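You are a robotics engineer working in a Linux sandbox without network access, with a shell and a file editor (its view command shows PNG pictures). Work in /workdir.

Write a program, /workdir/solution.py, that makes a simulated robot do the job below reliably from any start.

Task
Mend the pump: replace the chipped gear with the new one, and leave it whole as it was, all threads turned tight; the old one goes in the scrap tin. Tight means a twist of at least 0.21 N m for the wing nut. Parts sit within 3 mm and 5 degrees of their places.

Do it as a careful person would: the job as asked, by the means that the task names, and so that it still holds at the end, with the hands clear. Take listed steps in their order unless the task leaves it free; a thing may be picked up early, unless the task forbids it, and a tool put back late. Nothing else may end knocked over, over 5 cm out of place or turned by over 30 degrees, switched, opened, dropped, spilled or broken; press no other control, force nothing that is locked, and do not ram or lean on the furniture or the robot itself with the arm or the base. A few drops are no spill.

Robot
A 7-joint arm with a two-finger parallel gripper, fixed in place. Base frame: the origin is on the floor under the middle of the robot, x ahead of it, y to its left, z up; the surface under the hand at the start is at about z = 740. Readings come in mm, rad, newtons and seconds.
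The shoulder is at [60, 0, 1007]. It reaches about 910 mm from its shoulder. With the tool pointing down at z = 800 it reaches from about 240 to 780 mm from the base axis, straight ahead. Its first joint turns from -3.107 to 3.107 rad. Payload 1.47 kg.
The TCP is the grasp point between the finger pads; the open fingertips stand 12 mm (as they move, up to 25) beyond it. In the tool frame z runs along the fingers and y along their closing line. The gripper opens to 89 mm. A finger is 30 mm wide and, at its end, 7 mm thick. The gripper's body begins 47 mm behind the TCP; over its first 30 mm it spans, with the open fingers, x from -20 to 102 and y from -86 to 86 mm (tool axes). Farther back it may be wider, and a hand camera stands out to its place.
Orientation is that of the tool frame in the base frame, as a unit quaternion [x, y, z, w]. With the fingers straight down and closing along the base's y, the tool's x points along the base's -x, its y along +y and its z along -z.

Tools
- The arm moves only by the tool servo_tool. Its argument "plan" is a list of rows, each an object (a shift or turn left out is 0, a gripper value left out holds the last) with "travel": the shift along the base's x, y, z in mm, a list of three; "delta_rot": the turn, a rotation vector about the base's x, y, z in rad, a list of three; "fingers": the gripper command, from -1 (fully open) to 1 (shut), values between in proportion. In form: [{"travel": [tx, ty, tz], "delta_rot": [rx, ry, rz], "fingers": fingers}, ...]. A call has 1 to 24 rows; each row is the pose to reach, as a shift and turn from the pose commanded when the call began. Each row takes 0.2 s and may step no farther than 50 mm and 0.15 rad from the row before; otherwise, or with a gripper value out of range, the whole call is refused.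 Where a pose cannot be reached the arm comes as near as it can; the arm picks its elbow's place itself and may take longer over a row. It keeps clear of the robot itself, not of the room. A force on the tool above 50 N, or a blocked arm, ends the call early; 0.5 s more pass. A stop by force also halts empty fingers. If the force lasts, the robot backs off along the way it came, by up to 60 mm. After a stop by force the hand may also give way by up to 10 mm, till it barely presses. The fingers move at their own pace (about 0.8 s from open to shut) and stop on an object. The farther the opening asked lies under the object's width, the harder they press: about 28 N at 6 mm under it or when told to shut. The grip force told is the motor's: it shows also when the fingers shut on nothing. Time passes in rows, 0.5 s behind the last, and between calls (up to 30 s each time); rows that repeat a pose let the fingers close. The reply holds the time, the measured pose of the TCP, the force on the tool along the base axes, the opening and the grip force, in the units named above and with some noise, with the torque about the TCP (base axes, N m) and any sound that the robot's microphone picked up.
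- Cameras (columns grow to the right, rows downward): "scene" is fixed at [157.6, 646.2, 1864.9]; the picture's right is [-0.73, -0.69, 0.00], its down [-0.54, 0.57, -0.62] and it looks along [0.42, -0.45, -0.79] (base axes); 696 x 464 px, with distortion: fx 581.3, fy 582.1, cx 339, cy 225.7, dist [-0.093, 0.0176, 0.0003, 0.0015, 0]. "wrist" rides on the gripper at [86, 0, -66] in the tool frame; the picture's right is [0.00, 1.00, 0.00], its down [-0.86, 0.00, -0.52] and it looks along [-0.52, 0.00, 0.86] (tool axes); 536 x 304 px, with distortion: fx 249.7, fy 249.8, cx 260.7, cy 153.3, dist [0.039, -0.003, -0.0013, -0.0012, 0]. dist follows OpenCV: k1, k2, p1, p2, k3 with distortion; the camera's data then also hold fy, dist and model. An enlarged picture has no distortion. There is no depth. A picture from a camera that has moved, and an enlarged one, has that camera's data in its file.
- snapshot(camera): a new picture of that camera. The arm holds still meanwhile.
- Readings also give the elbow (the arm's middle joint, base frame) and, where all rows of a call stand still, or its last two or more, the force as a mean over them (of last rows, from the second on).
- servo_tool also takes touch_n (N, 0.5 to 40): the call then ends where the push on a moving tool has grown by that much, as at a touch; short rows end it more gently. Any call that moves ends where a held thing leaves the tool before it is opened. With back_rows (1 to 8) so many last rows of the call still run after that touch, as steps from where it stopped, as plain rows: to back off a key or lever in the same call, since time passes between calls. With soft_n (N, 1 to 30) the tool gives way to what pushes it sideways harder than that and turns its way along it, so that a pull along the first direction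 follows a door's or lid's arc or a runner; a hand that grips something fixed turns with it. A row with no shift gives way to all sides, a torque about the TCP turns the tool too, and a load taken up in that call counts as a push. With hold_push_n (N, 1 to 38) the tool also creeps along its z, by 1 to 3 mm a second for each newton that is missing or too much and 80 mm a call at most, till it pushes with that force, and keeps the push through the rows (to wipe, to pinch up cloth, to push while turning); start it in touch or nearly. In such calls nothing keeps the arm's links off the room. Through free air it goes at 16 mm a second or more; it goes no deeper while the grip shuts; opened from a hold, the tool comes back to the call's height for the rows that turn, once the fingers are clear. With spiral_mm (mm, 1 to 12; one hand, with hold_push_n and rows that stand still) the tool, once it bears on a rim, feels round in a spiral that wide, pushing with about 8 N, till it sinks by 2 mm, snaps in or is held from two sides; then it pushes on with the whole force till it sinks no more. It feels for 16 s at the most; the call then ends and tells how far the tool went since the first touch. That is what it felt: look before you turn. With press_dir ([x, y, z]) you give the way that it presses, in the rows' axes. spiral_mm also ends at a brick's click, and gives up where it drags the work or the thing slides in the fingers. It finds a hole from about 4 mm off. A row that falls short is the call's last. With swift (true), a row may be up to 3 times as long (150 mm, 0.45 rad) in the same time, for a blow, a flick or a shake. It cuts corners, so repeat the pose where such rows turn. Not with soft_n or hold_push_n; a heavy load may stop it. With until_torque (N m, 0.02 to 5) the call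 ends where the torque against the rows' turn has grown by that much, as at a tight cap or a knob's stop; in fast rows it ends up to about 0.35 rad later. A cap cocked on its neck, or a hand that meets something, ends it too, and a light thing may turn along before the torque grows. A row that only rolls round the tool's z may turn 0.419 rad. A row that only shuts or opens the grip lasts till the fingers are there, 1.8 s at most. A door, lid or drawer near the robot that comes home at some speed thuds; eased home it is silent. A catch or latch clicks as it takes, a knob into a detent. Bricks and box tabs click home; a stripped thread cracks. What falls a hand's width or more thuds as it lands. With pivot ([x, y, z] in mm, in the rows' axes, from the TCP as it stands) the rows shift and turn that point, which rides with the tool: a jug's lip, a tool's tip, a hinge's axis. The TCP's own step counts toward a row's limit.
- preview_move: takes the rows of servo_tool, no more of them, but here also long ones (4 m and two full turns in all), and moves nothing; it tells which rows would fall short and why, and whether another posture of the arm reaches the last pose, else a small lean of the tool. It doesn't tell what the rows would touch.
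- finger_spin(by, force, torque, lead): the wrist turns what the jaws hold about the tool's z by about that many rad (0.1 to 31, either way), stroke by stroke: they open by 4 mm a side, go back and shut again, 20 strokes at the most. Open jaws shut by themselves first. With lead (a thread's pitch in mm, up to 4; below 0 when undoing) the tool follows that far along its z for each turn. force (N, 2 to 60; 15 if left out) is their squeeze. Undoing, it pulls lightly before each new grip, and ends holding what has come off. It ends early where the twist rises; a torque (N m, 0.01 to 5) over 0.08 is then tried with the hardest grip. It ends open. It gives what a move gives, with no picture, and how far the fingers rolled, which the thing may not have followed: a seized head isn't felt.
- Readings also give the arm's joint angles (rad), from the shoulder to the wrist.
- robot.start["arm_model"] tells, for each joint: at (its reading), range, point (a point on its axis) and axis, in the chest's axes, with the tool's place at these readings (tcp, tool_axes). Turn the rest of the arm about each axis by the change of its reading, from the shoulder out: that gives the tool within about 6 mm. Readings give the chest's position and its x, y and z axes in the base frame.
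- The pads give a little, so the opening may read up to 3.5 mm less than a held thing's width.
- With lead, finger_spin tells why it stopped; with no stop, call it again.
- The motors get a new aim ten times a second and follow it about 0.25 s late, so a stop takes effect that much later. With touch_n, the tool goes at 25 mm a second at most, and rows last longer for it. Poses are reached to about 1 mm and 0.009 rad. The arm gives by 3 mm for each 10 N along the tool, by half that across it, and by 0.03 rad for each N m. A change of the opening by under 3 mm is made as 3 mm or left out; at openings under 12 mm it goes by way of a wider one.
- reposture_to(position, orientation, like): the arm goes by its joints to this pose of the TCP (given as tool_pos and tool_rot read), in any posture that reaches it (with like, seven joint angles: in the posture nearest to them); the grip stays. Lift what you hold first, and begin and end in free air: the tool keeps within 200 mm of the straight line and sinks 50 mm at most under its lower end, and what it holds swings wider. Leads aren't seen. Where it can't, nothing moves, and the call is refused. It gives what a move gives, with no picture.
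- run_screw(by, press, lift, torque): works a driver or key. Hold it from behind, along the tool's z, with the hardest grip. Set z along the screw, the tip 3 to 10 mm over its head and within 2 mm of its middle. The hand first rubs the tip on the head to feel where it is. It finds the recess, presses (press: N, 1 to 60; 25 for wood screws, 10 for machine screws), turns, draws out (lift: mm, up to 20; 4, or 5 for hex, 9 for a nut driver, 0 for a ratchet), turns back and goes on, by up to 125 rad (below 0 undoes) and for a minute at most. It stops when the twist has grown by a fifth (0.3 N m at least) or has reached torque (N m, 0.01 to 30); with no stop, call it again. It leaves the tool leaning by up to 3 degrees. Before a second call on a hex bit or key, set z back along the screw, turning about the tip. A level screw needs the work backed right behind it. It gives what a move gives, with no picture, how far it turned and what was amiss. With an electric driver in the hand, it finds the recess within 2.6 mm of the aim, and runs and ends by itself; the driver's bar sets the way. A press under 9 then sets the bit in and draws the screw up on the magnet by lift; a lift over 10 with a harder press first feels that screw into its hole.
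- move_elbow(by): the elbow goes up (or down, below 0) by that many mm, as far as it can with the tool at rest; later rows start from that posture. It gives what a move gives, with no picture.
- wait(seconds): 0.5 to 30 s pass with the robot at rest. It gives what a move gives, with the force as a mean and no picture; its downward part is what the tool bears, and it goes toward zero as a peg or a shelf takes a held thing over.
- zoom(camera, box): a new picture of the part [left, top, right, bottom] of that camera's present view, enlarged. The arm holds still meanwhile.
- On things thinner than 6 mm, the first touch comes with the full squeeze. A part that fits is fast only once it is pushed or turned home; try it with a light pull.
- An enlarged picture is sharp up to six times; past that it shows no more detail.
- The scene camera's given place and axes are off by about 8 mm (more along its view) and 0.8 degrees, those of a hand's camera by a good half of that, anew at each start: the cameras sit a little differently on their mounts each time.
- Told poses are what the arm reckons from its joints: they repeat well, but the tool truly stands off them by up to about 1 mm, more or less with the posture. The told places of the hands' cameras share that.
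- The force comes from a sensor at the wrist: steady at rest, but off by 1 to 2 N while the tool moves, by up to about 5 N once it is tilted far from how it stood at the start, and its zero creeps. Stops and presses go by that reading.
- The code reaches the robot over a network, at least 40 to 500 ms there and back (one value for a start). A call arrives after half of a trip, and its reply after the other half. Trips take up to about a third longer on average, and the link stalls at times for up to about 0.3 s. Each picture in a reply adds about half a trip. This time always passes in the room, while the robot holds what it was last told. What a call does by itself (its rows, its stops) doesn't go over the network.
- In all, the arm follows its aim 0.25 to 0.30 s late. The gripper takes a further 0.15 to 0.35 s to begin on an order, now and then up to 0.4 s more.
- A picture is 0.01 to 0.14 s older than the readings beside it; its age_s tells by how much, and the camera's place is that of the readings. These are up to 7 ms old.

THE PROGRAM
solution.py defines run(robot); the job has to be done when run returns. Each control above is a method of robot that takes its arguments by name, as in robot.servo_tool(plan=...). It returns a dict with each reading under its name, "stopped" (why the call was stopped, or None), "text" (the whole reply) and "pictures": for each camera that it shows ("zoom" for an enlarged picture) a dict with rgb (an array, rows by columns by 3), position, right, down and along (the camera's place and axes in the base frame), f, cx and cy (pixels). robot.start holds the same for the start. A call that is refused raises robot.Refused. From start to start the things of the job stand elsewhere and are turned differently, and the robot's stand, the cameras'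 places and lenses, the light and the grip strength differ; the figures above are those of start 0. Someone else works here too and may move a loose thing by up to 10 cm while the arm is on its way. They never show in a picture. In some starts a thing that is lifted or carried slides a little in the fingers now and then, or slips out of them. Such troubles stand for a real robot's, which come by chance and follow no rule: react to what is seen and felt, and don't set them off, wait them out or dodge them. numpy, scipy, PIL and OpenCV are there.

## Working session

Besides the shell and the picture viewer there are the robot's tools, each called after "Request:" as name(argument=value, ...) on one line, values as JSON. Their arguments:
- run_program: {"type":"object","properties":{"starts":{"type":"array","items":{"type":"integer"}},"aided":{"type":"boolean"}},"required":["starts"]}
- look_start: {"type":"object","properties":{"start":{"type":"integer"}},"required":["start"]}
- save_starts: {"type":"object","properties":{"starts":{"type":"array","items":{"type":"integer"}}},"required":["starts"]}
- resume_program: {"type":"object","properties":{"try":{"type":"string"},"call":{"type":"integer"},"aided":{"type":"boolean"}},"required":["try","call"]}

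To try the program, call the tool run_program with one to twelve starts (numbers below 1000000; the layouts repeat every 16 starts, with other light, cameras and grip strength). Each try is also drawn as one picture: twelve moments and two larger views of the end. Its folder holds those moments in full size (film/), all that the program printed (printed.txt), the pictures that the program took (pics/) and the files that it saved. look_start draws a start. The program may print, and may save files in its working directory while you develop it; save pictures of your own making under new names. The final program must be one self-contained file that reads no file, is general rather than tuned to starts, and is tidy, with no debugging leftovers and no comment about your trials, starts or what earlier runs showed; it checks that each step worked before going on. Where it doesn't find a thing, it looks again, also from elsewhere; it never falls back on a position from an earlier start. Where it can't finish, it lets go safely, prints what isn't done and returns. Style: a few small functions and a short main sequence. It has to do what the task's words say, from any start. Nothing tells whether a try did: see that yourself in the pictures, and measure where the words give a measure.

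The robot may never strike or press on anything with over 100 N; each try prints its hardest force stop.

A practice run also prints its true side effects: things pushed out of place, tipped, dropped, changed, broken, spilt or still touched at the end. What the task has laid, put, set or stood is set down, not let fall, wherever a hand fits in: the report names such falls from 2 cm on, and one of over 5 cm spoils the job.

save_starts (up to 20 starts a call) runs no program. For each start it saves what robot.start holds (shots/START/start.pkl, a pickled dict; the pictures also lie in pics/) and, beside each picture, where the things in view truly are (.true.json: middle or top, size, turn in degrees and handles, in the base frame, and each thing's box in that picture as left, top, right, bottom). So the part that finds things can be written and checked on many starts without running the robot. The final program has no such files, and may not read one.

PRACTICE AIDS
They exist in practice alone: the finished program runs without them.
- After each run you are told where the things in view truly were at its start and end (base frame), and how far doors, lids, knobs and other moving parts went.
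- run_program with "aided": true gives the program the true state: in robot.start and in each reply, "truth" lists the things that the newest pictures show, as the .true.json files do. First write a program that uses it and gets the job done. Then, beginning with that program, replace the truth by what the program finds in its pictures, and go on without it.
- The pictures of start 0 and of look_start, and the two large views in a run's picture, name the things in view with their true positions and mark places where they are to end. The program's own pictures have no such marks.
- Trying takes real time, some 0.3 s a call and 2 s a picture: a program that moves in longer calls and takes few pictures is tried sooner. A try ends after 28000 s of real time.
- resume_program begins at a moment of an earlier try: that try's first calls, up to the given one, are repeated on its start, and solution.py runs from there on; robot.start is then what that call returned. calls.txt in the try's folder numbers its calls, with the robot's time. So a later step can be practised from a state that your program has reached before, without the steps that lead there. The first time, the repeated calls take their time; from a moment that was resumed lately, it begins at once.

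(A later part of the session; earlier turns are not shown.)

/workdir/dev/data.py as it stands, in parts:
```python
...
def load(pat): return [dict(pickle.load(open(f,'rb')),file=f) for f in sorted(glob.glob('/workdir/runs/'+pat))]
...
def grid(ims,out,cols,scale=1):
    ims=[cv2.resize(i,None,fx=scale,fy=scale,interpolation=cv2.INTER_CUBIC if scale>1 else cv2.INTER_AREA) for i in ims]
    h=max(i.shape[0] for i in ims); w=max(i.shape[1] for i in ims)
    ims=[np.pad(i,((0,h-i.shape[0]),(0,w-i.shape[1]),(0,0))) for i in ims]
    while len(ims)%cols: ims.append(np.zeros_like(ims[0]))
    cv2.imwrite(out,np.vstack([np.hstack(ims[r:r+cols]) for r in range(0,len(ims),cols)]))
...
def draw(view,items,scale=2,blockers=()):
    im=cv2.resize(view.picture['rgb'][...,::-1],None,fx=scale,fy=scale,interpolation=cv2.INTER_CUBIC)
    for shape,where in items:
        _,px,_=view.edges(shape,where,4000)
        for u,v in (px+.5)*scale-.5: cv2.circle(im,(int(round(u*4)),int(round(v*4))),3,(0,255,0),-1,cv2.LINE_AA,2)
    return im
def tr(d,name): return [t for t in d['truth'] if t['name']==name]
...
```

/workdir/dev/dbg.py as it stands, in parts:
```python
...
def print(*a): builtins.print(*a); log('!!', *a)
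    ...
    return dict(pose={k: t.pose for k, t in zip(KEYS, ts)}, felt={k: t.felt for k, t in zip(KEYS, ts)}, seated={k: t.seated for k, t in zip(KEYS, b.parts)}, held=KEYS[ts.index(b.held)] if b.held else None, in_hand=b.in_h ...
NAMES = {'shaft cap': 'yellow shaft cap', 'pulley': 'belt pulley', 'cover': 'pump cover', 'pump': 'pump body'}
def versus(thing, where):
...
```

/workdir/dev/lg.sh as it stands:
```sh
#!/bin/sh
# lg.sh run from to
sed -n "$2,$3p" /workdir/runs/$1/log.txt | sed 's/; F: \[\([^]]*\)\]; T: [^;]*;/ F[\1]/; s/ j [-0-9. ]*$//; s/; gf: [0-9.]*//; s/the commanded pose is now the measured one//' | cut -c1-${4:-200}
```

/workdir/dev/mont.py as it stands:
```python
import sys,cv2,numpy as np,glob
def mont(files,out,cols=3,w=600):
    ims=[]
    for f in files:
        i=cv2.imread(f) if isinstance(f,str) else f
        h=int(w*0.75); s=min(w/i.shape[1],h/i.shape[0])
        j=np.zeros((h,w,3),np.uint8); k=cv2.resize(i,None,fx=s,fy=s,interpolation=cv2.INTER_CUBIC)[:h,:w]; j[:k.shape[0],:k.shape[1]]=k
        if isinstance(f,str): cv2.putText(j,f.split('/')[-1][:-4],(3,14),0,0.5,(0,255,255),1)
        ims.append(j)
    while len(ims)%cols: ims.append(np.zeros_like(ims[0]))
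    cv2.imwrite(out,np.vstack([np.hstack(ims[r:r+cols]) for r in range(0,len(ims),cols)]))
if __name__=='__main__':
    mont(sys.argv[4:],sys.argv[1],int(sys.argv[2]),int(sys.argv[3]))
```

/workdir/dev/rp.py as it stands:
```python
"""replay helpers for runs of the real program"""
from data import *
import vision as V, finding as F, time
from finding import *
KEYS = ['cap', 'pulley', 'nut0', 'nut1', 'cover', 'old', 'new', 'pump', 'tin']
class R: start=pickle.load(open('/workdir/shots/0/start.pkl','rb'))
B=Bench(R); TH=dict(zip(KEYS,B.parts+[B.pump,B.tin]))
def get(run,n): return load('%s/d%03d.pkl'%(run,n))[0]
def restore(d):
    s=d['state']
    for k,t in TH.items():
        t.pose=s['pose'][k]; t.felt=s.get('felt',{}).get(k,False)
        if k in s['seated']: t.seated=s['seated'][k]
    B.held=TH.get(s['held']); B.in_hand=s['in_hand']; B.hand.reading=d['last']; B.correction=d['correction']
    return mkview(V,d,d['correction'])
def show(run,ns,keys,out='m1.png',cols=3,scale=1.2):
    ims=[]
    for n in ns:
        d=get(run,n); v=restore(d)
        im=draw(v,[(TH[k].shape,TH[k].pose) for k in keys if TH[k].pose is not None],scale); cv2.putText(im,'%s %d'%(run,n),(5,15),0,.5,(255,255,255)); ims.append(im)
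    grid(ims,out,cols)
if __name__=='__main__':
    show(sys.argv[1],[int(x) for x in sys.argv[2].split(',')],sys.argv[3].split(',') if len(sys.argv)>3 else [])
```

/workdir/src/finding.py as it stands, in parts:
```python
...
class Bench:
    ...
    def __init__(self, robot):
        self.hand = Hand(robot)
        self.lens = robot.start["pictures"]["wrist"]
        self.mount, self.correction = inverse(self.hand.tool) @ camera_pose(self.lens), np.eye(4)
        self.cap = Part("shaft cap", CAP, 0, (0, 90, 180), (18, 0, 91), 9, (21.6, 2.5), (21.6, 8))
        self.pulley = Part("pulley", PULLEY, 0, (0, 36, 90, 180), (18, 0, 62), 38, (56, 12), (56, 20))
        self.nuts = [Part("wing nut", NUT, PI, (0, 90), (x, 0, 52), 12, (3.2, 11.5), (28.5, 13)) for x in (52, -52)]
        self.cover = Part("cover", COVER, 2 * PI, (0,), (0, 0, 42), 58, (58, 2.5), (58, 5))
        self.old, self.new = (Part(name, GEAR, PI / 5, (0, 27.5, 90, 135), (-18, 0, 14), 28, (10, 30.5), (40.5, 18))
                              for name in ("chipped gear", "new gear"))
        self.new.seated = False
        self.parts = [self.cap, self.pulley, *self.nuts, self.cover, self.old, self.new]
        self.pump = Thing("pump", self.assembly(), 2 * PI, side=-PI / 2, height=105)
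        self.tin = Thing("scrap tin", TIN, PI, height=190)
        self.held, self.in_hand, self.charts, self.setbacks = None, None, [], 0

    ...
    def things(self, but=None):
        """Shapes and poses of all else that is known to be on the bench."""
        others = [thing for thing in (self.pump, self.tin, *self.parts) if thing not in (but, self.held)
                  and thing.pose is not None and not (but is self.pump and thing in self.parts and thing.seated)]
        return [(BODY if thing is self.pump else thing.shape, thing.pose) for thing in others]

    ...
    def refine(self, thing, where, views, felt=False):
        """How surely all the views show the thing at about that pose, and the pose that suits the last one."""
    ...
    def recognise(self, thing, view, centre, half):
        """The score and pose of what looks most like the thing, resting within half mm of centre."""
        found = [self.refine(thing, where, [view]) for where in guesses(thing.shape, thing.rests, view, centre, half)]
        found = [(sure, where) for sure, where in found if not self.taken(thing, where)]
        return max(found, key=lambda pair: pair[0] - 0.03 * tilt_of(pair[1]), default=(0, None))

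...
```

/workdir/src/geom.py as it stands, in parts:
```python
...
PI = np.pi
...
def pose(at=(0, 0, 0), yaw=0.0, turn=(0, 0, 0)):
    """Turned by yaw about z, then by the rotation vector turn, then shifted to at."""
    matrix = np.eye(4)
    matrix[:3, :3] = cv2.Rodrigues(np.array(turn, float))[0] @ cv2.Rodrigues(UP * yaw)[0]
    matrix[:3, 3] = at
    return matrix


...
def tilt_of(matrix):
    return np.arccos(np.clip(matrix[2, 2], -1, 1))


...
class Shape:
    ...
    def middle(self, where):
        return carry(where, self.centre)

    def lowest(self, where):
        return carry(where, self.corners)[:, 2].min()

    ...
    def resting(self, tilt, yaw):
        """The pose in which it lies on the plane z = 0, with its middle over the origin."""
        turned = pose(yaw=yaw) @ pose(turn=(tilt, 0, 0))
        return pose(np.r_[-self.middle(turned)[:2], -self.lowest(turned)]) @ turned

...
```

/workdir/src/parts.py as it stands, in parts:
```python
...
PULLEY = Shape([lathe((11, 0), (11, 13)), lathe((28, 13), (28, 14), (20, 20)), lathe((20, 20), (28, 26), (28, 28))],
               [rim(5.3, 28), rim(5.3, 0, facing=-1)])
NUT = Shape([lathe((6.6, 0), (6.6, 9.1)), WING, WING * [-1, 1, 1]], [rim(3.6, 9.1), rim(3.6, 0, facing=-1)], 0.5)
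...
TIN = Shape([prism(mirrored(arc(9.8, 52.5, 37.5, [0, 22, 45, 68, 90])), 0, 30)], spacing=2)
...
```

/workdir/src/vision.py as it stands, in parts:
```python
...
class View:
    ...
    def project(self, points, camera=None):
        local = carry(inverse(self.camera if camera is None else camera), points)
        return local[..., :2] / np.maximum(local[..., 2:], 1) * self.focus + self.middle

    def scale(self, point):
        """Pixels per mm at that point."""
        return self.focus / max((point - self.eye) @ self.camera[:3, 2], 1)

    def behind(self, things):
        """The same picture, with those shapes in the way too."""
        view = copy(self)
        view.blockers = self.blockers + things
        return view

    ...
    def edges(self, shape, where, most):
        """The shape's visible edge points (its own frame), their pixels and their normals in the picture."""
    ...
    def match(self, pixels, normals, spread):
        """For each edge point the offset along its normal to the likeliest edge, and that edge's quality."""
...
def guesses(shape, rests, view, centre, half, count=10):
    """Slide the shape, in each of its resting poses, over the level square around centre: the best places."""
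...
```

```bash
cd /workdir/dev; export PYTHONDONTWRITEBYTECODE=1; cat > t9.py <<'E'
from data import *
for run in sys.argv[2:]:
    last=None; print('##',run)
    for d in load(run+'/d*.pkl'):
        for t in tr(d,sys.argv[1]) if d['truth'] else []:
            k=(tuple(t['centre']),t['yaw'],t['tilt'])
            if k!=last and t['centre'][2]<775: print(d['file'][-8:-4],'%.0f'%d['last']['clock'],k,d['state']['held'])
            last=k
E
python t9.py 'new gear' 017_start1 018_start60 018_start61 018_start62 018_start71
```

```text
## 017_start1
d001 3 ((553.0, 67.0, 773.0), 121.0, 27) None
## 018_start60
d001 9 ((590.0, 76.0, 774.0), -158.0, 0) None
d214 1042 ((426.0, 530.0, 758.0), -22.0, 135) None
d234 1108 ((440.0, 475.0, 761.0), -152.0, 27) None
d235 1110 ((438.0, 476.0, 761.0), -152.0, 28) None
d236 1116 ((434.0, 478.0, 761.0), -152.0, 28) None
d237 1129 ((426.0, 483.0, 761.0), -152.0, 28) None
d238 1135 ((422.0, 485.0, 761.0), -152.0, 28) None
d239 1150 ((420.0, 486.0, 761.0), -152.0, 27) None
d242 1184 ((48.0, 378.0, 20.0), -74.0, 90) None
## 018_start61
d001 3 ((658.0, -43.0, 774.0), -100.0, 0) None
d094 440 ((515.0, 332.0, 758.0), -9.0, 135) None
d114 506 ((542.0, 286.0, 761.0), -85.0, 28) None
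d115 508 ((541.0, 286.0, 761.0), -85.0, 28) None
d116 513 ((538.0, 288.0, 761.0), -85.0, 28) None
d117 523 ((531.0, 292.0, 761.0), -85.0, 28) None
d118 529 ((527.0, 294.0, 761.0), -85.0, 27) None
d119 536 ((522.0, 296.0, 761.0), -85.0, 28) None
d120 541 ((518.0, 298.0, 761.0), -85.0, 28) None
d121 550 ((513.0, 301.0, 761.0), -85.0, 27) None
d122 555 ((509.0, 303.0, 761.0), -85.0, 28) None
d124 584 ((554.0, 159.0, 761.0), -168.0, 88) None
d144 639 ((567.0, 264.0, 762.0), 138.0, 0) None
d147 668 ((568.0, 262.0, 762.0), 144.0, 0) None
## 018_start62
d001 3 ((452.0, -38.0, 761.0), 100.0, 27) None
d121 728 ((423.0, 25.0, 762.0), 115.0, 0) None
d126 767 ((414.0, 144.0, 758.0), -104.0, 135) None
d146 824 ((419.0, 59.0, 758.0), -114.0, 135) None
d149 864 ((418.0, 62.0, 761.0), 111.0, 28) None
d150 869 ((418.0, 66.0, 761.0), 111.0, 27) None
d151 876 ((418.0, 72.0, 761.0), 111.0, 28) None
d152 882 ((418.0, 77.0, 761.0), 111.0, 28) None
d153 890 ((418.0, 83.0, 761.0), 111.0, 27) None
d154 895 ((418.0, 87.0, 761.0), 111.0, 28) None
d155 904 ((418.0, 93.0, 761.0), 111.0, 27) None
d156 910 ((418.0, 98.0, 761.0), 111.0, 28) None
d157 924 ((418.0, 101.0, 761.0), 110.0, 27) None
d160 958 ((379.0, -17.0, 762.0), 108.0, 0) None
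## 018_start71
d001 3 ((547.0, 6.0, 761.0), 9.0, 27) None
d103 525 ((541.0, 316.0, 761.0), -140.0, 28) None
d106 525 ((541.0, 315.0, 761.0), -140.0, 28) None
d107 525 ((541.0, 314.0, 761.0), -140.0, 28) None
d108 525 ((541.0, 313.0, 761.0), -140.0, 28) None
d109 525 ((541.0, 312.0, 761.0), -140.0, 28) None
d110 525 ((541.0, 311.0, 761.0), -140.0, 28) None
d111 525 ((542.0, 310.0, 761.0), -140.0, 28) None
d112 525 ((542.0, 309.0, 761.0), -140.0, 28) None
d113 525 ((542.0, 308.0, 761.0), -140.0, 28) None
d114 525 ((542.0, 307.0, 761.0), -140.0, 28) None
d116 525 ((542.0, 306.0, 761.0), -140.0, 28) None
d117 525 ((542.0, 305.0, 761.0), -140.0, 27) None
d118 525 ((542.0, 304.0, 761.0), -140.0, 28) None
d119 525 ((542.0, 303.0, 761.0), -140.0, 28) None
d120 553 ((543.0, 296.0, 761.0), -140.0, 28) None
d121 555 ((543.0, 294.0, 761.0), -140.0, 28) None
d122 559 ((544.0, 291.0, 761.0), -140.0, 27) None
d124 585 ((516.0, 325.0, 761.0), -179.0, 28) None
d126 585 ((515.0, 326.0, 761.0), -179.0, 28) None
d127 585 ((515.0, 327.0, 761.0), -179.0, 27) None
d128 585 ((514.0, 328.0, 761.0), -179.0, 28) None
d129 585 ((514.0, 328.0, 761.0), -179.0, 27) None
d130 585 ((513.0, 329.0, 761.0), -179.0, 28) None
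d131 585 ((513.0, 330.0, 761.0), -179.0, 28) None
d132 585 ((512.0, 331.0, 761.0), -179.0, 28) None
d134 585 ((511.0, 332.0, 761.0), -179.0, 28) None
d135 585 ((511.0, 333.0, 761.0), -179.0, 27) None
d136 585 ((510.0, 334.0, 761.0), -179.0, 28) None
d137 585 ((510.0, 335.0, 761.0), -179.0, 28) None
d138 585 ((509.0, 335.0, 761.0), -179.0, 28) None
d139 585 ((509.0, 336.0, 761.0), -179.0, 28) None
d140 585 ((508.0, 337.0, 761.0), -179.0, 28) None
d141 613 ((504.0, 344.0, 761.0), -179.0, 28) None
d142 615 ((503.0, 345.0, 761.0), -179.0, 28) None
d143 621 ((501.0, 348.0, 761.0), -179.0, 28) None
d144 627 ((498.0, 352.0, 761.0), -179.0, 28) None
d145 633 ((496.0, 356.0, 761.0), -179.0, 28) None
d146 640 ((493.0, 360.0, 761.0), -179.0, 28) None
d147 646 ((490.0, 364.0, 761.0), -179.0, 28) None
d148 655 ((486.0, 370.0, 761.0), -179.0, 28) None
d149 661 ((484.0, 373.0, 761.0), -179.0, 28) None
d150 679 ((483.0, 375.0, 761.0), -179.0, 27) None
d153 712 ((504.0, 358.0, 762.0), -180.0, 0) None
```

```bash
cd /workdir; f(){ dev/lg.sh $1 $2 $3 175 | grep -v '^#[0-9]*  *[0-9.]*; p' | grep -v 'RECOG 0.[01]' | awk '/zoom/{z=$3; next}{print z, $0; z=""}'; echo; }; f 018_start60 525 770; f 018_start60 150 200;  f 018_start61 85 125; f 018_start71 335 385
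```

```text
d109     INHAND [-11.5  -0.4   0.5] pitch 165.7 pulley at [459.2 170.8 785.5] yaw 56.2 tilt 179.8 | err [-0.8 -0.2 -1.5] yaw 71.0 tilt 180
     SPOT [444. 195. 747.] 0.0s
 #392  {'touch_n': 3} 794.1; p: [450.2, 185.9, 780.7] F[0.6, -0.6, -0.2] gap: 54.7; stopped in row 11: touch; online yaw -60 lean 68
d110     REFINE1 0.20 pulley at [443.4 191.5 765.1] yaw -59.8 tilt 97.8 | err [-1.6  1.5 -1.9] yaw -152.0 tilt 90
     RECOG 0.35 pulley [445. 194. 738.] [(0.35, 88), (0.24, 92), (0.12, 94), (0.12, 88)] 0.8s pulley at [438.4 201.  764.9] yaw 28.7 tilt 88.8 | err [-6.6 11.  -2.1] yaw -152.0
d111     REFINE2 0.35 pulley at [438.3 201.9 765.9] yaw 29.4 tilt 88.9 | err [-6.7 11.9 -1.1] yaw -152.0 tilt 90
 #401  {'touch_n': 5} 814.6; p: [446.7, 186.3, 775.7] F[0.4, 0.0, 0.4] gap: 72.0 yaw -242 lean 26
 #403  {'touch_n': 12} 817.8; p: [446.2, 185.6, 783.4] F[0.3, -0.4, -1.9] gap: 54.1 yaw -242 lean 26
d112     INHAND [-24.4  -0.2  22.7] pitch 63.6 pulley at [438.6 201.5 799.4] yaw 29.5 tilt 89.4 | err [-6.4 11.5 -0.6] yaw -152.0 tilt 90
     SPOT [444. 195. 747.] 0.0s
 #409  {'touch_n': 3} 833.2; p: [449.5, 186.8, 763.5] F[0.0, -0.2, 0.3] gap: 54.1; stopped in row 14: touch; online yaw -60 lean 63
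d113     REFINE1 0.52 pulley at [445.2 192.7 740. ] yaw -148.8 tilt 0.0 | err [ -0.8  -1.3 -14. ] yaw 15.0 tilt 180
d114     REFINE2 0.38 pulley at [444.9 192.6 739.8] yaw -148.6 tilt 0.0 | err [ -1.1  -1.4 -14.2] yaw 15.0 tilt 180
 #417  {'touch_n': 5} 847.1; p: [445.2, 192.1, 759.9] F[0.2, -0.1, 0.3] gap: 71.5 yaw -95 lean 0
 #419  {'touch_n': 12} 850.3; p: [445.0, 191.8, 766.3] F[0.2, 0.1, -2.1] gap: 54.7 yaw -95 lean 0
d115     INHAND [ 0.7 -0.4 35.7] pitch 0.0 pulley at [444.4 192.4 771.1] yaw -147.3 tilt 0.2 | err [ -0.6  -0.6 -13.9] yaw 14.0 tilt 180
     SPOT [444. 195. 747.] 0.0s
 TOSS pulley 1.2 118.23541229684442
 ===== last pulley
d117     RECOG 0.26 pulley [486. 166. 747.] [(0.26, 35), (0.11, 37), (0.11, 34), (0.08, 7)] 0.6s pulley at [469.2 147.5 759.2] yaw 37.4 tilt 35.6 | err [-1.8 -0.5  2.2] yaw 33.0 ti
d118     RECOG 0.25 pulley [452. 130. 747.] [(0.25, 36), (0.13, 36), (0.11, 36), (0.1, 0)] 0.8s 
d121     RECOG 0.22 pulley [603. 129. 747.] [(0.22, 41), (0.18, 42), (0.17, 42), (0.15, 0)] 0.8s 
d127     RECOG 0.24 pulley [634. 347. 841.] [(0.24, 89), (0.14, 90), (0.13, 40), (0.12, 90)] 0.7s 
d133     REFINE1 0.31 pulley at [471.1 147.8 757.6] yaw 36.5 tilt 35.3 | err [ 0.1 -0.2  0.6] yaw 33.0 tilt 36
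     RECOG 0.32 pulley [469. 147. 741.] [(0.32, 35), (0.31, 35), (0.17, 34), (0.13, 31)] 0.8s pulley at [471.1 147.8 757.5] yaw 34.2 tilt 35.2 | err [ 0.1 -0.2  0.5] yaw 33.0 t
d135     RECOG 0.30 pulley [450. 153. 747.] [(0.3, 35), (0.16, 34), (0.13, 5), (0.11, 103)] 0.8s pulley at [470.  148.7 758.4] yaw 30.0 tilt 35.6 | err [-1.   0.7  1.4] yaw 33.0 ti
d136     RECOG 0.32 pulley [491. 169. 747.] [(0.32, 35), (0.3, 34), (0.17, 36), (0.1, 8)] 0.7s pulley at [470.  149.  758.7] yaw 29.5 tilt 36.0 | err [-1.   1.   1.7] yaw 33.0 tilt
d138     RECOG 0.22 pulley [579. 153. 747.] [(0.22, 40), (0.16, 0), (0.11, 39), (0.1, 35)] 0.7s 
d151     REFINE1 0.31 pulley at [471.  148.1 757.6] yaw 28.9 tilt 35.2 | err [-0.   0.1  0.6] yaw 33.0 tilt 36
     RECOG 0.32 pulley [470. 149. 741.] [(0.32, 35), (0.32, 35), (0.16, 34), (0.12, 31)] 0.7s pulley at [470.9 147.9 757.2] yaw 33.7 tilt 35.1 | err [-0.1 -0.1  0.2] yaw 33.0 t
d152     REFINE1 0.31 pulley at [471.  148.  757.7] yaw 29.4 tilt 35.9 | err [ 0.  -0.   0.7] yaw 33.0 tilt 36
     RECOG 0.32 pulley [470. 149. 741.] [(0.32, 35), (0.31, 35), (0.15, 34), (0.09, 32)] 0.7s pulley at [470.9 148.  757.5] yaw 37.8 tilt 35.1 | err [-0.1  0.   0.5] yaw 33.0 t
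d155     RECOG 0.47 pulley [476. 142. 747.] [(0.47, 34), (0.47, 32), (0.27, 7), (0.19, 32)] 0.7s pulley at [471.5 146.9 755.4] yaw 22.3 tilt 32.8 | err [ 0.5 -1.1 -1.6] yaw 33.0 ti
d156     REFINE1 0.32 pulley at [471.  147.6 756.8] yaw 23.9 tilt 34.9 | err [-0.  -0.4 -0.2] yaw 33.0 tilt 36
     RECOG 0.32 pulley [472. 147. 738.] [(0.32, 35), (0.31, 35), (0.15, 33), (0.13, 30)] 0.8s pulley at [471.1 147.8 757.3] yaw 25.5 tilt 35.1 | err [ 0.1 -0.2  0.3] yaw 33.0 t
d160     RECOG 0.42 pulley [453. 119. 747.] [(0.42, 35), (0.28, 34), (0.16, 36), (0.15, 34)] 0.5s pulley at [469.3 146.4 758.6] yaw 33.2 tilt 35.3 | err [-1.7 -1.6  1.6] yaw 33.0 t
d163     RECOG 0.26 pulley [ 412. -295.  747.] [(0.26, 45), (0.14, 41), (0.12, 84), (0.11, 37)] 0.8s 
d164     RECOG 0.42 pulley [486. 183. 747.] [(0.42, 35), (0.18, 42), (0.18, 32), (0.14, 37)] 0.7s pulley at [469.4 146.4 758.5] yaw 34.7 tilt 35.1 | err [-1.6 -1.6  1.5] yaw 33.0 t
d166     RECOG 0.21 pulley [739.  55. 754.] [(0.21, 32), (0.09, 31), (0.06, 35), (0.03, 90)] 0.6s 
d168     RECOG 0.25 pulley [634. 289. 761.] [(0.25, 35), (0.17, 42), (0.16, 31), (0.13, 33)] 0.7s 
d190 !! Setback: the pulley isn't to be seen.
d192     RECOG 0.26 pulley [485. 166. 747.] [(0.26, 35), (0.11, 37), (0.11, 35), (0.07, 9)] 0.6s 
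d193     RECOG 0.30 pulley [450. 127. 747.] [(0.3, 35), (0.28, 35), (0.13, 38), (0.12, 5)] 0.7s pulley at [469.8 147.1 757.7] yaw 29.7 tilt 35.5 | err [-1.2 -0.9  0.7] yaw 33.0 til
d208     REFINE1 0.48 pulley at [471.  147.6 757. ] yaw 30.1 tilt 35.0 | err [ 0.  -0.4  0. ] yaw 33.0 tilt 36

 #110  {'touch_n': 30} 219.5; p: [548.6, 270.2, 784.8] F[0.4, 0.0, 0.0] gap: 22.1 yaw 2 lean 0
d048     INHAND [-6.5 -0.4 10.9] pitch -175.8 shaft cap at [555.9 270.4 790.5] yaw 146.8 tilt 175.6 | err [-0.1 -0.6 -2.5] yaw 124.0 tilt 0
     SPOT [484. 355. 747.] 0.0s
 #116  {'touch_n': 3} 234.8; p: [471.2, 362.8, 764.5] F[0.0, -0.2, 0.1] gap: 22.1; stopped in row 12: touch; online yaw -211 lean 70
d049     REFINE1 0.15 shaft cap at [484.1 354.4 749.1] yaw -32.0 tilt 112.9 | err [ 5.1  3.4 -1.9] yaw -119.0 tilt 87
     RECOG 0.65 shaft cap [484. 355. 739.] [(0.65, 86), (0.39, 93), (0.26, 174), (0.25, 6)] 0.3s shaft cap at [478.9 349.5 748. ] yaw -118.9 tilt 86.1 | err [-0.1 -1.5 -3. ] ya
d050     REFINE2 0.60 shaft cap at [479.1 350.3 750.9] yaw -118.6 tilt 86.8 | err [ 0.1 -0.7 -0.1] yaw -119.0 tilt 87
 #125  {'touch_n': 5} 255.1; p: [470.3, 355.4, 768.1] F[0.1, -0.2, 0.1] gap: 37.6 yaw -28 lean 14
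 #127  {'touch_n': 30} 257.5; p: [470.0, 355.4, 776.4] F[0.2, -0.2, -0.2] gap: 22.1 yaw -28 lean 14
d051     INHAND [-13.5  -0.2  21.6] pitch 74.3 shaft cap at [478.7 349.5 783.6] yaw -118.7 tilt 88.6 | err [ 0.7 -0.5 -0.4] yaw -119.0 tilt 87
     SPOT [484. 355. 747.] 0.0s
 #133  {'touch_n': 3} 272.6; p: [477.9, 366.4, 766.4] F[-0.1, -0.1, 0.2] gap: 22.1; stopped in row 11: touch; online yaw -239 lean 57
d052     REFINE1 0.87 shaft cap at [484.8 352.8 746.5] yaw 30.0 tilt 0.0 | err [-0.2 -1.2 -1.5] yaw 31.0 tilt 0
d053     REFINE2 0.02 shaft cap at [485.3 352.2 746.5] yaw 30.8 tilt 0.0 | err [ -5.7 -68.8  -1.5] yaw 31.0 tilt 0
 !! Setback: the shaft cap has moved.
d054     REFINE1 0.01 shaft cap at [484.7 353.2 746.4] yaw 30.1 tilt 0.0 | err [ -7.3 -81.8  -1.6] yaw 31.0 tilt 0

     SPOT [558. 141. 748.] 0.0s
 TOSS shaft cap -1.2 124.11277614146846
 ===== again shaft cap
d034     RECOG 0.63 shaft cap [636. 110. 748.] [(0.63, 88), (0.62, 94), (0.62, 94), (0.25, 85)] 0.3s shaft cap at [648.9 110.8 756. ] yaw -128.8 tilt 88.2 | err [ 3.9 -0.2 -7. ] ya
d035     REFINE1 0.11 shaft cap at [647.3 112.  757.8] yaw -122.8 tilt 89.2 | err [ 2.3  1.  -5.2] yaw 50.0 tilt 90
     RECOG 0.65 shaft cap [649. 111. 745.] [(0.65, 89), (0.53, 95), (0.35, 101), (0.15, 5)] 0.3s shaft cap at [645.2 110.1 760.5] yaw -128.9 tilt 89.4 | err [ 0.2 -0.9 -2.5] ya
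d036     REFINE2 0.02 shaft cap at [644.8 109.9 760.4] yaw -128.8 tilt 89.4 | err [-11.2 -95.1  -2.6] yaw -7.0 tilt 90
 !! Setback: the shaft cap has moved.
d037     REFINE1 0.02 shaft cap at [646.7 110.5 759.3] yaw -127.9 tilt 89.2 | err [ -9.3 -94.5  -3.7] yaw -7.0 tilt 90
d040     RECOG 0.34 shaft cap [735.  99. 804.] [(0.34, 89), (0.24, 91), (0.21, 177), (0.21, 85)] 0.5s shaft cap at [735.8 115.7 814.8] yaw 179.3 tilt 90.0 | err [ 79.8 -89.3  51.8]
d041     RECOG 0.57 shaft cap [650. 202. 748.] [(0.57, 89), (0.44, 91), (0.27, 89), (0.21, 85)] 0.3s shaft cap at [659.9 207.  754.7] yaw 174.1 tilt 89.8 | err [ 3.9  2.  -8.3] yaw

d095     REFINE1 0.50 pulley at [540.7 312.1 757.6] yaw 4.2 tilt 35.7 | err [0.7 1.1 0.6] yaw -14.0 tilt 36
d096     REFINE2 0.48 pulley at [540.6 311.2 756.2] yaw 4.6 tilt 35.4 | err [ 0.6  0.2 -0.8] yaw -14.0 tilt 36
 #249  {'touch_n': 5} 455.2; p: [547.9, 296.5, 780.0] F[-0.8, -0.6, 1.1] gap: 72.0; stopped in row 9: touch; online yaw -86 lean 35
 !! Setback: something is in the way at the pulley.
 #252 reposture_to  462.2; p: [430.3, 129.9, 1050.5] F[-0.1, -0.2, -0.1] gap: 87.9 yaw -86 lean 0
d097     REFINE1 0.57 pulley at [540.5 311.4 756.8] yaw 4.4 tilt 36.3 | err [ 0.5  0.4 -0.2] yaw -14.0 tilt 36
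d098     REFINE2 0.56 pulley at [540.5 311.2 756.9] yaw 3.2 tilt 36.1 | err [ 0.5  0.2 -0.1] yaw -14.0 tilt 36
 #259  {'touch_n': 5} 475.1; p: [544.0, 299.5, 773.6] F[0.2, 0.0, -0.2] gap: 72.0 yaw -69 lean 36
 #261  {'touch_n': 12} 478.3; p: [543.7, 299.9, 780.1] F[0.0, -0.4, -2.7] gap: 54.3 yaw -69 lean 36
d099     INHAND [-0.7  0.4 38.1] pitch 0.0 pulley at [540.2 313.1 786.2] yaw 4.2 tilt 36.1 | err [ 0.2  0.1 -0.8] yaw -15.0 tilt 36
     SPOT [484. 109. 747.] 0.0s
 #266  {'touch_n': 3} 488.2; p: [484.9, 109.2, 778.3] F[0.1, -0.6, -2.2] gap: 54.3; stopped in row 11: touch; online yaw -150 lean 0
 ===== first new gear
```

```bash
cd /workdir/dev; export PYTHONDONTWRITEBYTECODE=1; cat > t9.py <<'E'
from rp import *
ims=[]
for n,m in ((133,135),(110,111),(113,114),(111,112),(114,115)):
    d=get('018_start60',n); v=restore(d); e=get('018_start60',m)
    w=e['state']['pose']['pulley'] if n!=133 else None
    if w is None: w=B.recognise(B.pulley,v,np.array([470,149,741.]),40)[1]
    ims+=[draw(v,[],1),draw(v,[(PULLEY,w)],1)]
ims=[cv2.resize(i,(440,440)) for i in ims]
grid(ims[:8],'m1.png',4)
E
python t9.py
```

```text
(no output)
```

View /workdir/dev/m1.png

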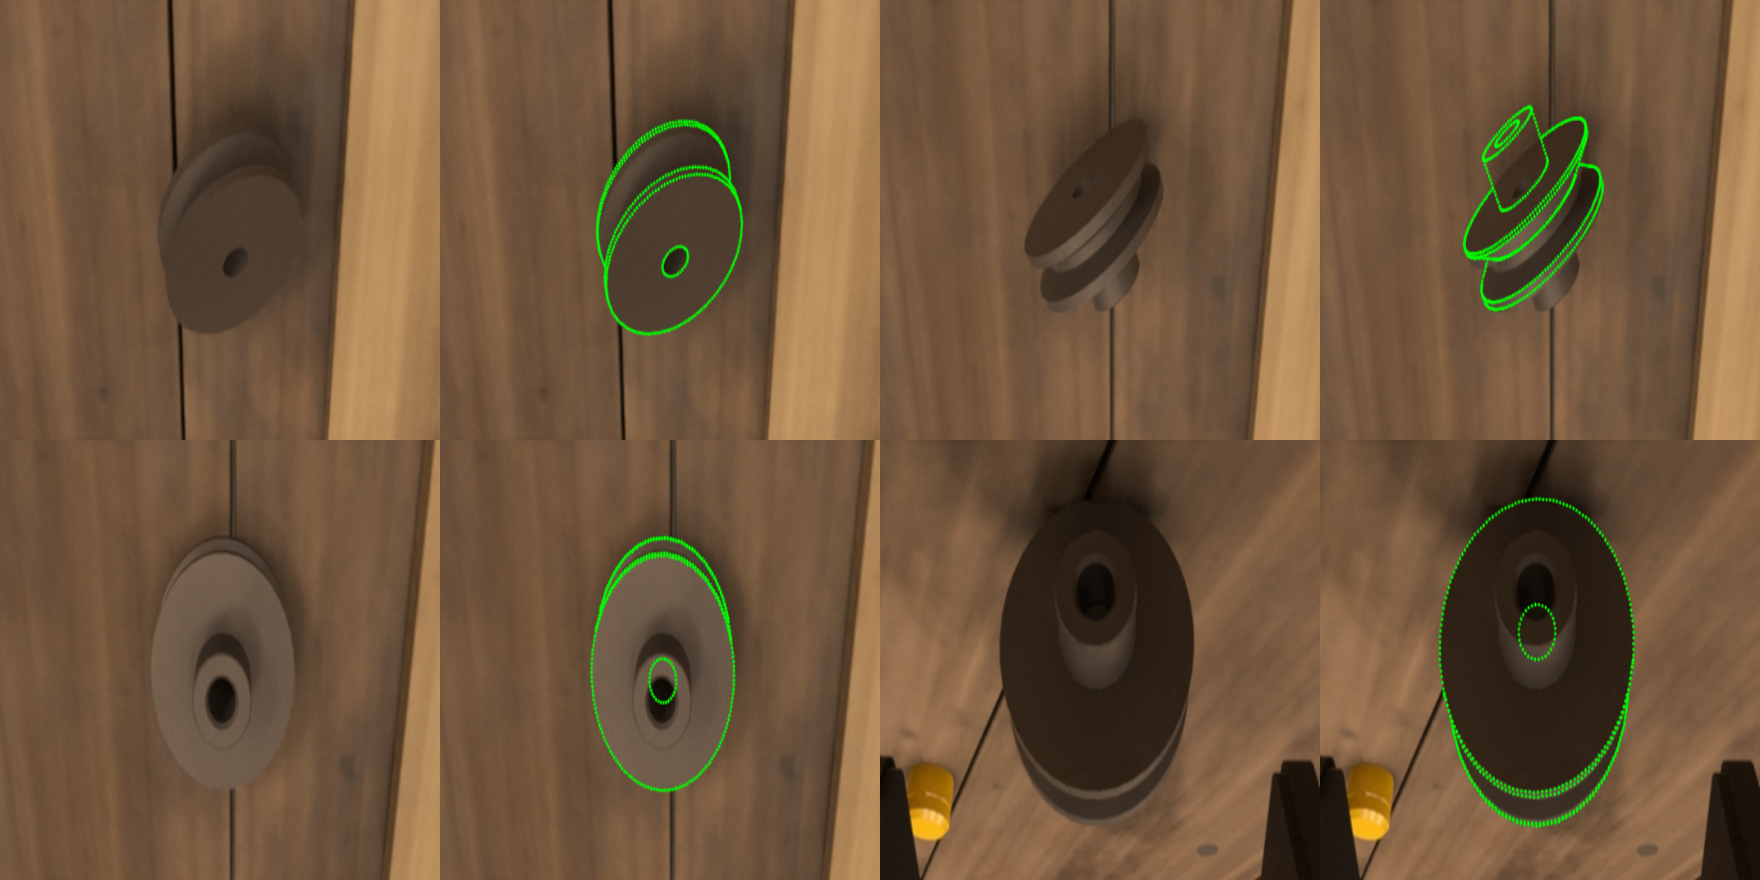

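```bash
cd /workdir/dev; export PYTHONDONTWRITEBYTECODE=1; cat > t12.py <<'E'
"""collect candidates for loose parts"""
from rp import *
NAMES={'cap':'yellow shaft cap','pulley':'belt pulley','nut0':'wing nut','new':'new gear'}
WAIST={'cap':8,'pulley':20.5,'nut0':9,'new':18}
nut=TH['nut0']; nut.rests+= [NUT.resting(PI,y) for y in np.arange(0,PI,PI/20)]
out=[]
for run in sys.argv[2:]:
    seen={}
    for d in load(run+'/d*.pkl'):
        if not d['truth'] or d['state']['pose']['pump'] is None or not d['state']['felt']['pump'] or d['state']['held']: continue
        v=None
        for k,name in NAMES.items():
            if d['state']['seated'][k]: continue
            for t in tr(d,name):
                c=np.array(t['centre'],float)
                if c[2]>780 or c[2]<700: continue
                v=v or restore(d); th=TH[k]
                px=v.project(c); r=th.shape.radius*v.scale(c); dist=np.linalg.norm(c-v.eye)
                if (px<r).any() or (px>v.size-r).any() or np.abs(px-v.size/2).max()>0.3*v.size.max() or v.scale(c)<2.2: continue
                key=(k,tuple((c/8).round()),t['tilt']//10,tuple((v.eye/30).round()))
                if key in seen: continue
                seen[key]=1
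                if k=='nut0': TH['nut1'].pose=None
                centre=np.r_[c[:2]+np.random.uniform(-10,10,2),748]
                t0=time.process_time()
                found=[B.refine(th,w,[v]) for w in guesses(th.shape,th.rests,v,centre,40)]
                flips=[B.refine(th,w@pose((0,0,2*WAIST[k]),turn=(PI,0,0)),[v]) for s,w in sorted(found,key=lambda p:-p[0])[:2]]
                rows=[]
                for i,(s,w) in enumerate(found+flips):
                    _,pix,nrm=v.edges(th.shape,w,9000); spread=max(0.8,0.3*v.scale(w[:3,3]))
                    if not len(pix): continue
                    o,q=v.match(pix,nrm,spread); h=q*np.exp(-.5*(o/spread)**2)
                    rows.append(dict(s=s,n=len(pix),mean=h.mean(),tilt=np.degrees(tilt_of(w)),err=th.shape.middle(w)-c,low=th.shape.lowest(w),flip=i>=len(found),w=w))
                out.append(dict(file=d['file'],k=k,tilt=t['tilt'],dist=dist,rows=rows,c=c))
    print(run,len(out),flush=True)
pickle.dump(out,open(sys.argv[1],'wb'))
E
(OMP_NUM_THREADS=1 timeout 560 python t12.py /tmp/c1.pkl 018_start60 018_start61 017_start1 &  OMP_NUM_THREADS=1 timeout 560 python t12.py /tmp/c2.pkl 018_start62 018_start71 017_start13 017_start6 017_start11; wait)
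```

```text
018_start62 66
018_start60 79
018_start71 115
017_start13 126
017_start6 128
017_start11 131
018_start61 133
017_start1 152
```

```bash
cd /workdir/dev; export PYTHONDONTWRITEBYTECODE=1; cat > t13.py <<'E'
import pickle,numpy as np,sys,collections
C=pickle.load(open('/tmp/c1.pkl','rb'))+pickle.load(open('/tmp/c2.pkl','rb'))
def good(c,r): return abs(r['tilt']-c['tilt'])<15 and np.hypot(*r['err'][:2])<6 and abs(r['err'][2])<9
def test(name,key,flips=True,show=False):
    res=collections.defaultdict(lambda:[0,0,0])
    for c in C:
        rows=[r for r in c['rows'] if flips or not r['flip']]; b=max(rows,key=key); k=(c['k'],int(round(c['tilt']/45)*45))
        ok=good(c,b); has=[r for r in rows if good(c,r)]
        res[k][0 if ok else 1 if has else 2]+=1
        if show and not ok:
            g=max(has,key=key) if has else None
            f=lambda r:'s%.2f m%.2f n%d t%.0f low%.0f e%s'%(r['s'],r['mean'],r['n'],r['tilt'],r['low'],r['err'].round())
            print(c['file'][14:],c['k'],c['tilt'],'d%.0f'%c['dist'],'|',f(b),'|',f(g) if g else '')
    print(name,np.sum(list(res.values()),0),' '.join('%s%d:%s'%(*k,v) for k,v in sorted(res.items()) if v[1]+v[2]))
test('old',lambda r:r['s']-.03*np.radians(r['tilt']),False)
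test('old+flip',lambda r:r['s']-.03*np.radians(r['tilt']))
for c0 in (0.05,.1,.15,.2): test('ev%.2f'%c0,lambda r:(r['s']-c0)*r['n'])
for c0 in (0.05,.1,.15,.2): test('evm%.2f'%c0,lambda r:(r['mean']-c0)*r['n'])
test('sqrt',lambda r:r['s']*r['n']**.5)
test('ev',lambda r:(r['s']-.1)*r['n'],show=True)
E
python t13.py
```

```text
old [258  12  13] cap0:[35, 6, 4] new45:[46, 1, 4] new135:[5, 2, 4] pulley0:[9, 1, 1] pulley90:[1, 1, 0] pulley180:[20, 1, 0]
old+flip [255  20   8] cap0:[37, 7, 1] new45:[45, 2, 4] new135:[5, 4, 2] pulley0:[9, 1, 1] pulley45:[20, 1, 0] pulley90:[1, 1, 0] pulley180:[17, 4, 0]
ev0.05 [242  33   8] cap0:[43, 1, 1] cap180:[22, 6, 0] new45:[33, 14, 4] new135:[7, 2, 2] pulley0:[5, 5, 1] pulley45:[17, 4, 0] pulley90:[1, 1, 0]
ev0.10 [249  26   8] cap0:[43, 1, 1] cap180:[27, 1, 0] new45:[33, 14, 4] new135:[7, 2, 2] pulley0:[6, 4, 1] pulley45:[18, 3, 0] pulley90:[1, 1, 0]
ev0.15 [249  26   8] cap0:[43, 1, 1] new45:[33, 14, 4] new135:[7, 2, 2] pulley0:[5, 5, 1] pulley45:[18, 3, 0] pulley90:[1, 1, 0]
ev0.20 [248  27   8] cap0:[42, 2, 1] cap90:[20, 1, 0] new45:[32, 15, 4] new135:[7, 2, 2] pulley0:[5, 5, 1] pulley45:[20, 1, 0] pulley90:[1, 1, 0]
evm0.05 [243  32   8] cap0:[43, 1, 1] cap180:[22, 6, 0] new45:[40, 7, 4] new135:[6, 3, 2] pulley0:[1, 9, 1] pulley45:[16, 5, 0] pulley90:[1, 1, 0]
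evm0.10 [246  29   8] cap0:[43, 1, 1] cap180:[22, 6, 0] new45:[40, 7, 4] new135:[6, 3, 2] pulley0:[3, 7, 1] pulley45:[17, 4, 0] pulley90:[1, 1, 0]
evm0.15 [256  19   8] cap0:[43, 1, 1] cap180:[27, 1, 0] new45:[41, 6, 4] new135:[6, 3, 2] pulley0:[5, 5, 1] pulley45:[19, 2, 0] pulley90:[1, 1, 0]
evm0.20 [258  17   8] cap0:[42, 2, 1] new45:[41, 6, 4] new135:[6, 3, 2] pulley0:[6, 4, 1] pulley45:[20, 1, 0] pulley90:[1, 1, 0]
sqrt [248  27   8] cap0:[40, 4, 1] cap90:[20, 1, 0] new45:[33, 14, 4] new135:[7, 2, 2] pulley0:[6, 4, 1] pulley45:[20, 1, 0] pulley90:[1, 1, 0]
018_start60/d110.pkl pulley 90 d229 | s0.35 m0.36 n662 t89 low737 e[-7. 11. -2.] | s0.34 m0.37 n603 t92 low734 e[-1. -1. -4.]
018_start60/d231.pkl new 135 d236 | s0.22 m0.26 n601 t156 low740 e[-8. -5.  4.] | s0.14 m0.16 n704 t135 low746 e[-1. -4.  7.]
018_start60/d232.pkl new 135 d153 | s0.16 m0.16 n460 t139 low746 e[2. 6. 7.] | 
018_start60/d235.pkl new 28 d227 | s0.38 m0.40 n669 t153 low732 e[ 3. -3. -7.] | s0.39 m0.40 n655 t27 low741 e[ 0. -2.  1.]
018_start60/d236.pkl new 28 d152 | s0.49 m0.51 n639 t153 low732 e[ 3. -2. -7.] | s0.46 m0.49 n640 t27 low740 e[-0. -1.  0.]
018_start60/d240.pkl new 27 d151 | s0.13 m0.17 n582 t90 low749 e[ 3. 13.  8.] | 
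018_start60/d266.pkl pulley 0 d485 | s0.23 m0.34 n313 t38 low749 e[-2.  3. 13.] | 
018_start60/d288.pkl cap 0 d433 | s0.52 m0.53 n504 t0 low731 e[ 5.  3. -9.] | s0.37 m0.49 n504 t13 low736 e[ 0. -1. -2.]
018_start61/d089.pkl pulley 0 d152 | s0.44 m0.46 n522 t179 low752 e[-0. -1. 13.] | s0.42 m0.46 n401 t0 low738 e[-0. -2. -2.]
018_start61/d102.pkl pulley 0 d417 | s0.45 m0.47 n553 t179 low751 e[ 0. -1. 11.] | s0.45 m0.47 n433 t0 low735 e[ 2. -4. -5.]
018_start61/d112.pkl new 135 d166 | s0.25 m0.46 n594 t156 low742 e[ 17. -13.   6.] | s0.11 m0.12 n522 t138 low747 e[-5.  3.  8.]
018_start61/d118.pkl new 27 d164 | s0.51 m0.52 n652 t153 low733 e[ 3. -2. -7.] | s0.49 m0.54 n648 t27 low740 e[-1. -1.  0.]
018_start61/d120.pkl new 28 d163 | s0.14 m0.16 n621 t93 low746 e[ 5. -8.  5.] | 
018_start61/d127.pkl cap 1 d391 | s0.31 m0.37 n356 t176 low747 e[-6.  3.  7.] | 
018_start61/d130.pkl pulley 0 d427 | s0.43 m0.45 n554 t179 low751 e[ 0. -1. 11.] | s0.43 m0.44 n433 t0 low735 e[ 3. -4. -5.]
017_start1/d037.pkl new 27 d230 | s0.50 m0.51 n680 t155 low743 e[ 2. -1. -9.] | s0.51 m0.53 n650 t27 low750 e[-1.  1. -1.]
018_start62/d049.pkl cap 180 d157 | s0.55 m0.55 n504 t5 low753 e[0. 0. 2.] | s0.74 m0.76 n340 t176 low752 e[0. 0. 1.]
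018_start62/d076.pkl pulley 36 d362 | s0.48 m0.49 n541 t144 low739 e[-4. -6. 10.] | s0.55 m0.60 n428 t37 low738 e[ 2. -0. -1.]
018_start62/d077.pkl pulley 36 d231 | s0.37 m0.40 n583 t143 low740 e[-4. -6. 11.] | s0.42 m0.46 n471 t37 low740 e[1. 1. 1.]
018_start62/d116.pkl pulley 36 d162 | s0.47 m0.49 n521 t145 low740 e[ 7.  4. 11.] | s0.33 m0.37 n398 t38 low743 e[4. 2. 4.]
018_start62/d119.pkl new 27 d158 | s0.57 m0.58 n659 t153 low733 e[ 4.  1. -7.] | s0.19 m0.20 n639 t27 low742 e[-2. -5.  3.]
018_start62/d147.pkl new 135 d162 | s0.17 m0.20 n637 t41 low743 e[ 4. -3.  9.] | 
018_start62/d150.pkl new 27 d160 | s0.47 m0.48 n668 t153 low733 e[ 1. -3. -6.] | s0.47 m0.50 n664 t28 low741 e[1. 1. 1.]
018_start62/d155.pkl new 27 d230 | s0.68 m0.68 n556 t159 low732 e[-0. -2. -8.] | s0.65 m0.66 n574 t22 low740 e[0. 1. 1.]
018_start62/d156.pkl new 28 d156 | s0.25 m0.27 n672 t95 low743 e[ -0. -12.   3.] | 
018_start62/d158.pkl new 27 d160 | s0.46 m0.47 n675 t154 low733 e[ 0. -4. -7.] | s0.45 m0.49 n674 t27 low741 e[ 0. -0.  1.]
018_start71/d101.pkl new 27 d150 | s0.53 m0.55 n658 t153 low732 e[ 4. -0. -7.] | s0.53 m0.56 n662 t27 low740 e[-0.  0.  0.]
018_start71/d121.pkl new 28 d222 | s0.76 m0.77 n557 t158 low731 e[ 0.  3. -8.] | s0.74 m0.76 n533 t22 low739 e[ 1.  0. -1.]
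018_start71/d142.pkl new 28 d223 | s0.46 m0.47 n678 t153 low732 e[ 2. -3. -8.] | s0.47 m0.50 n644 t27 low739 e[ 0.  0. -0.]
018_start71/d143.pkl new 28 d149 | s0.50 m0.51 n662 t153 low733 e[ 2. -2. -7.] | s0.49 m0.51 n664 t27 low739 e[ 0.  1. -0.]
018_start71/d145.pkl new 28 d151 | s0.47 m0.50 n659 t153 low732 e[ 2. -3. -7.] | s0.46 m0.49 n660 t27 low740 e[-0.  0.  0.]
018_start71/d147.pkl new 28 d149 | s0.55 m0.55 n680 t153 low732 e[ 2. -2. -8.] | s0.56 m0.57 n667 t27 low739 e[ 0.  1. -0.]
018_start71/d149.pkl new 28 d147 | s0.59 m0.60 n658 t152 low732 e[ 3. -3. -7.] | 
017_start13/d076.pkl pulley 0 d152 | s0.37 m0.43 n519 t179 low753 e[ 1. -1. 13.] | s0.39 m0.44 n390 t0 low739 e[ 1. -2. -1.]
ev [249  26   8] cap0:[43, 1, 1] cap180:[27, 1, 0] new45:[33, 14, 4] new135:[7, 2, 2] pulley0:[6, 4, 1] pulley45:[18, 3, 0] pulley90:[1, 1, 0]
```

```bash
cd /workdir/dev; export PYTHONDONTWRITEBYTECODE=1; cat > t14.py <<'E'
from rp import *
C=pickle.load(open('/tmp/c1.pkl','rb'))+pickle.load(open('/tmp/c2.pkl','rb'))
WAIST={'cap':8,'pulley':20.5,'nut0':9,'new':18}
def good(c,r): return abs(r['tilt']-c['tilt'])<15 and np.hypot(*r['err'][:2])<6 and abs(r['err'][2])<9
def telling(shape,a,b,view,mm):
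    sc=view.scale(a[:3,3]); _,pix,nrm=view.edges(shape,a,2000); other=view.edges(shape,b,2000)[1]
    own=KDTree(other).query(pix)[0]>mm*sc
    if not own.any(): return 0,0
    spread=max(.8,.3*sc); o,q=view.match(pix[own],nrm[own],spread); h=q*np.exp(-.5*(o/spread)**2)
    return h.sum(),len(h)
out=[]
for c in C:
    has=[r for r in c['rows'] if good(c,r)]
    if not has or c['dist']>300: continue
    g=max(has,key=lambda r:r['s']); th=TH[c['k']]
    if g['s']<.26: continue
    d=pickle.load(open(c['file'],'rb')); v=restore(d); TH['nut1'].pose=None
    s,w=B.refine(th,g['w']@pose((0,0,2*WAIST[c['k']]),turn=(PI,0,0)),[v])
    v=v.behind([p for p in B.things(th) if p[0] is not TIN])
    out.append((c['k'],c['tilt'],c['file'][14:],c['dist'],g['s'],s,[(telling(th.shape,g['w'],w,v,mm),telling(th.shape,w,g['w'],v,mm)) for mm in (1,1.5,2.2)]))
pickle.dump(out,open('/tmp/f.pkl','wb'))
E
python t14.py; cat > t15.py <<'E'
import pickle,numpy as np,collections
out=pickle.load(open('/tmp/f.pkl','rb'))
for i in range(3):
  for name,f in (('mean',lambda h,n:(h+.25*15)/(n+15)),):
    res=collections.defaultdict(list)
    for k,t,file,dist,s,s2,tt in out: res[k,int(round(t/45)*45)].append(f(*tt[i][0])-f(*tt[i][1]))
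    print(i,name)
    for k,v in sorted(res.items()): print('  ',k,len(v),np.sort(v)[[0,1,2,len(v)//2,-1] if len(v)>4 else slice(None)].round(2))
E
python t15.py
```

```text
0 mean
   ('cap', 0) 29 [0.12 0.18 0.29 0.61 0.84]
   ('cap', 90) 19 [-0.62 -0.59 -0.44  0.31  0.62]
   ('cap', 180) 22 [0.15 0.15 0.17 0.31 0.41]
   ('new', 0) 13 [0.39 0.45 0.49 0.58 0.64]
   ('new', 45) 40 [0.   0.   0.21 0.36 0.64]
   ('new', 90) 2 [0.35 0.44]
   ('new', 135) 4 [0.33 0.38 0.44 0.48]
   ('nut0', 0) 17 [0.5  0.55 0.56 0.64 0.71]
   ('nut0', 180) 22 [0.43 0.46 0.47 0.56 0.66]
   ('pulley', 0) 7 [0.43 0.43 0.45 0.45 0.57]
   ('pulley', 45) 13 [-0.19  0.08  0.16  0.4   0.58]
   ('pulley', 90) 2 [0.11 0.35]
   ('pulley', 180) 16 [0.33 0.37 0.39 0.44 0.52]
1 mean
   ('cap', 0) 29 [0.1  0.14 0.16 0.34 0.7 ]
   ('cap', 90) 19 [-0.61 -0.61 -0.31  0.15  0.62]
   ('cap', 180) 22 [0.06 0.1  0.1  0.27 0.41]
   ('new', 0) 13 [0.36 0.39 0.45 0.52 0.6 ]
   ('new', 45) 40 [0.   0.   0.22 0.36 0.6 ]
   ('new', 90) 2 [0.34 0.43]
   ('new', 135) 4 [0.31 0.34 0.35 0.45]
   ('nut0', 0) 17 [0.51 0.51 0.52 0.61 0.69]
   ('nut0', 180) 22 [0.4  0.42 0.43 0.56 0.63]
   ('pulley', 0) 7 [0.38 0.39 0.44 0.5  0.59]
   ('pulley', 45) 13 [-0.17  0.09  0.27  0.39  0.65]
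   ('pulley', 90) 2 [0.2  0.32]
   ('pulley', 180) 16 [0.31 0.34 0.37 0.43 0.51]
2 mean
   ('cap', 0) 29 [0.07 0.13 0.14 0.32 0.6 ]
   ('cap', 90) 19 [-0.56 -0.56 -0.36  0.    0.54]
   ('cap', 180) 22 [0.06 0.09 0.1  0.17 0.38]
   ('new', 0) 13 [0.18 0.25 0.25 0.3  0.5 ]
   ('new', 45) 40 [0.   0.   0.12 0.24 0.51]
   ('new', 90) 2 [0.33 0.41]
   ('new', 135) 4 [0.21 0.26 0.27 0.33]
   ('nut0', 0) 17 [0.42 0.43 0.45 0.57 0.67]
   ('nut0', 180) 22 [0.35 0.35 0.35 0.47 0.57]
   ('pulley', 0) 7 [0.31 0.34 0.4  0.44 0.52]
   ('pulley', 45) 13 [-0.13  0.33  0.36  0.48  0.68]
   ('pulley', 90) 2 [0.19 0.3 ]
   ('pulley', 180) 16 [0.27 0.29 0.31 0.42 0.5 ]
```

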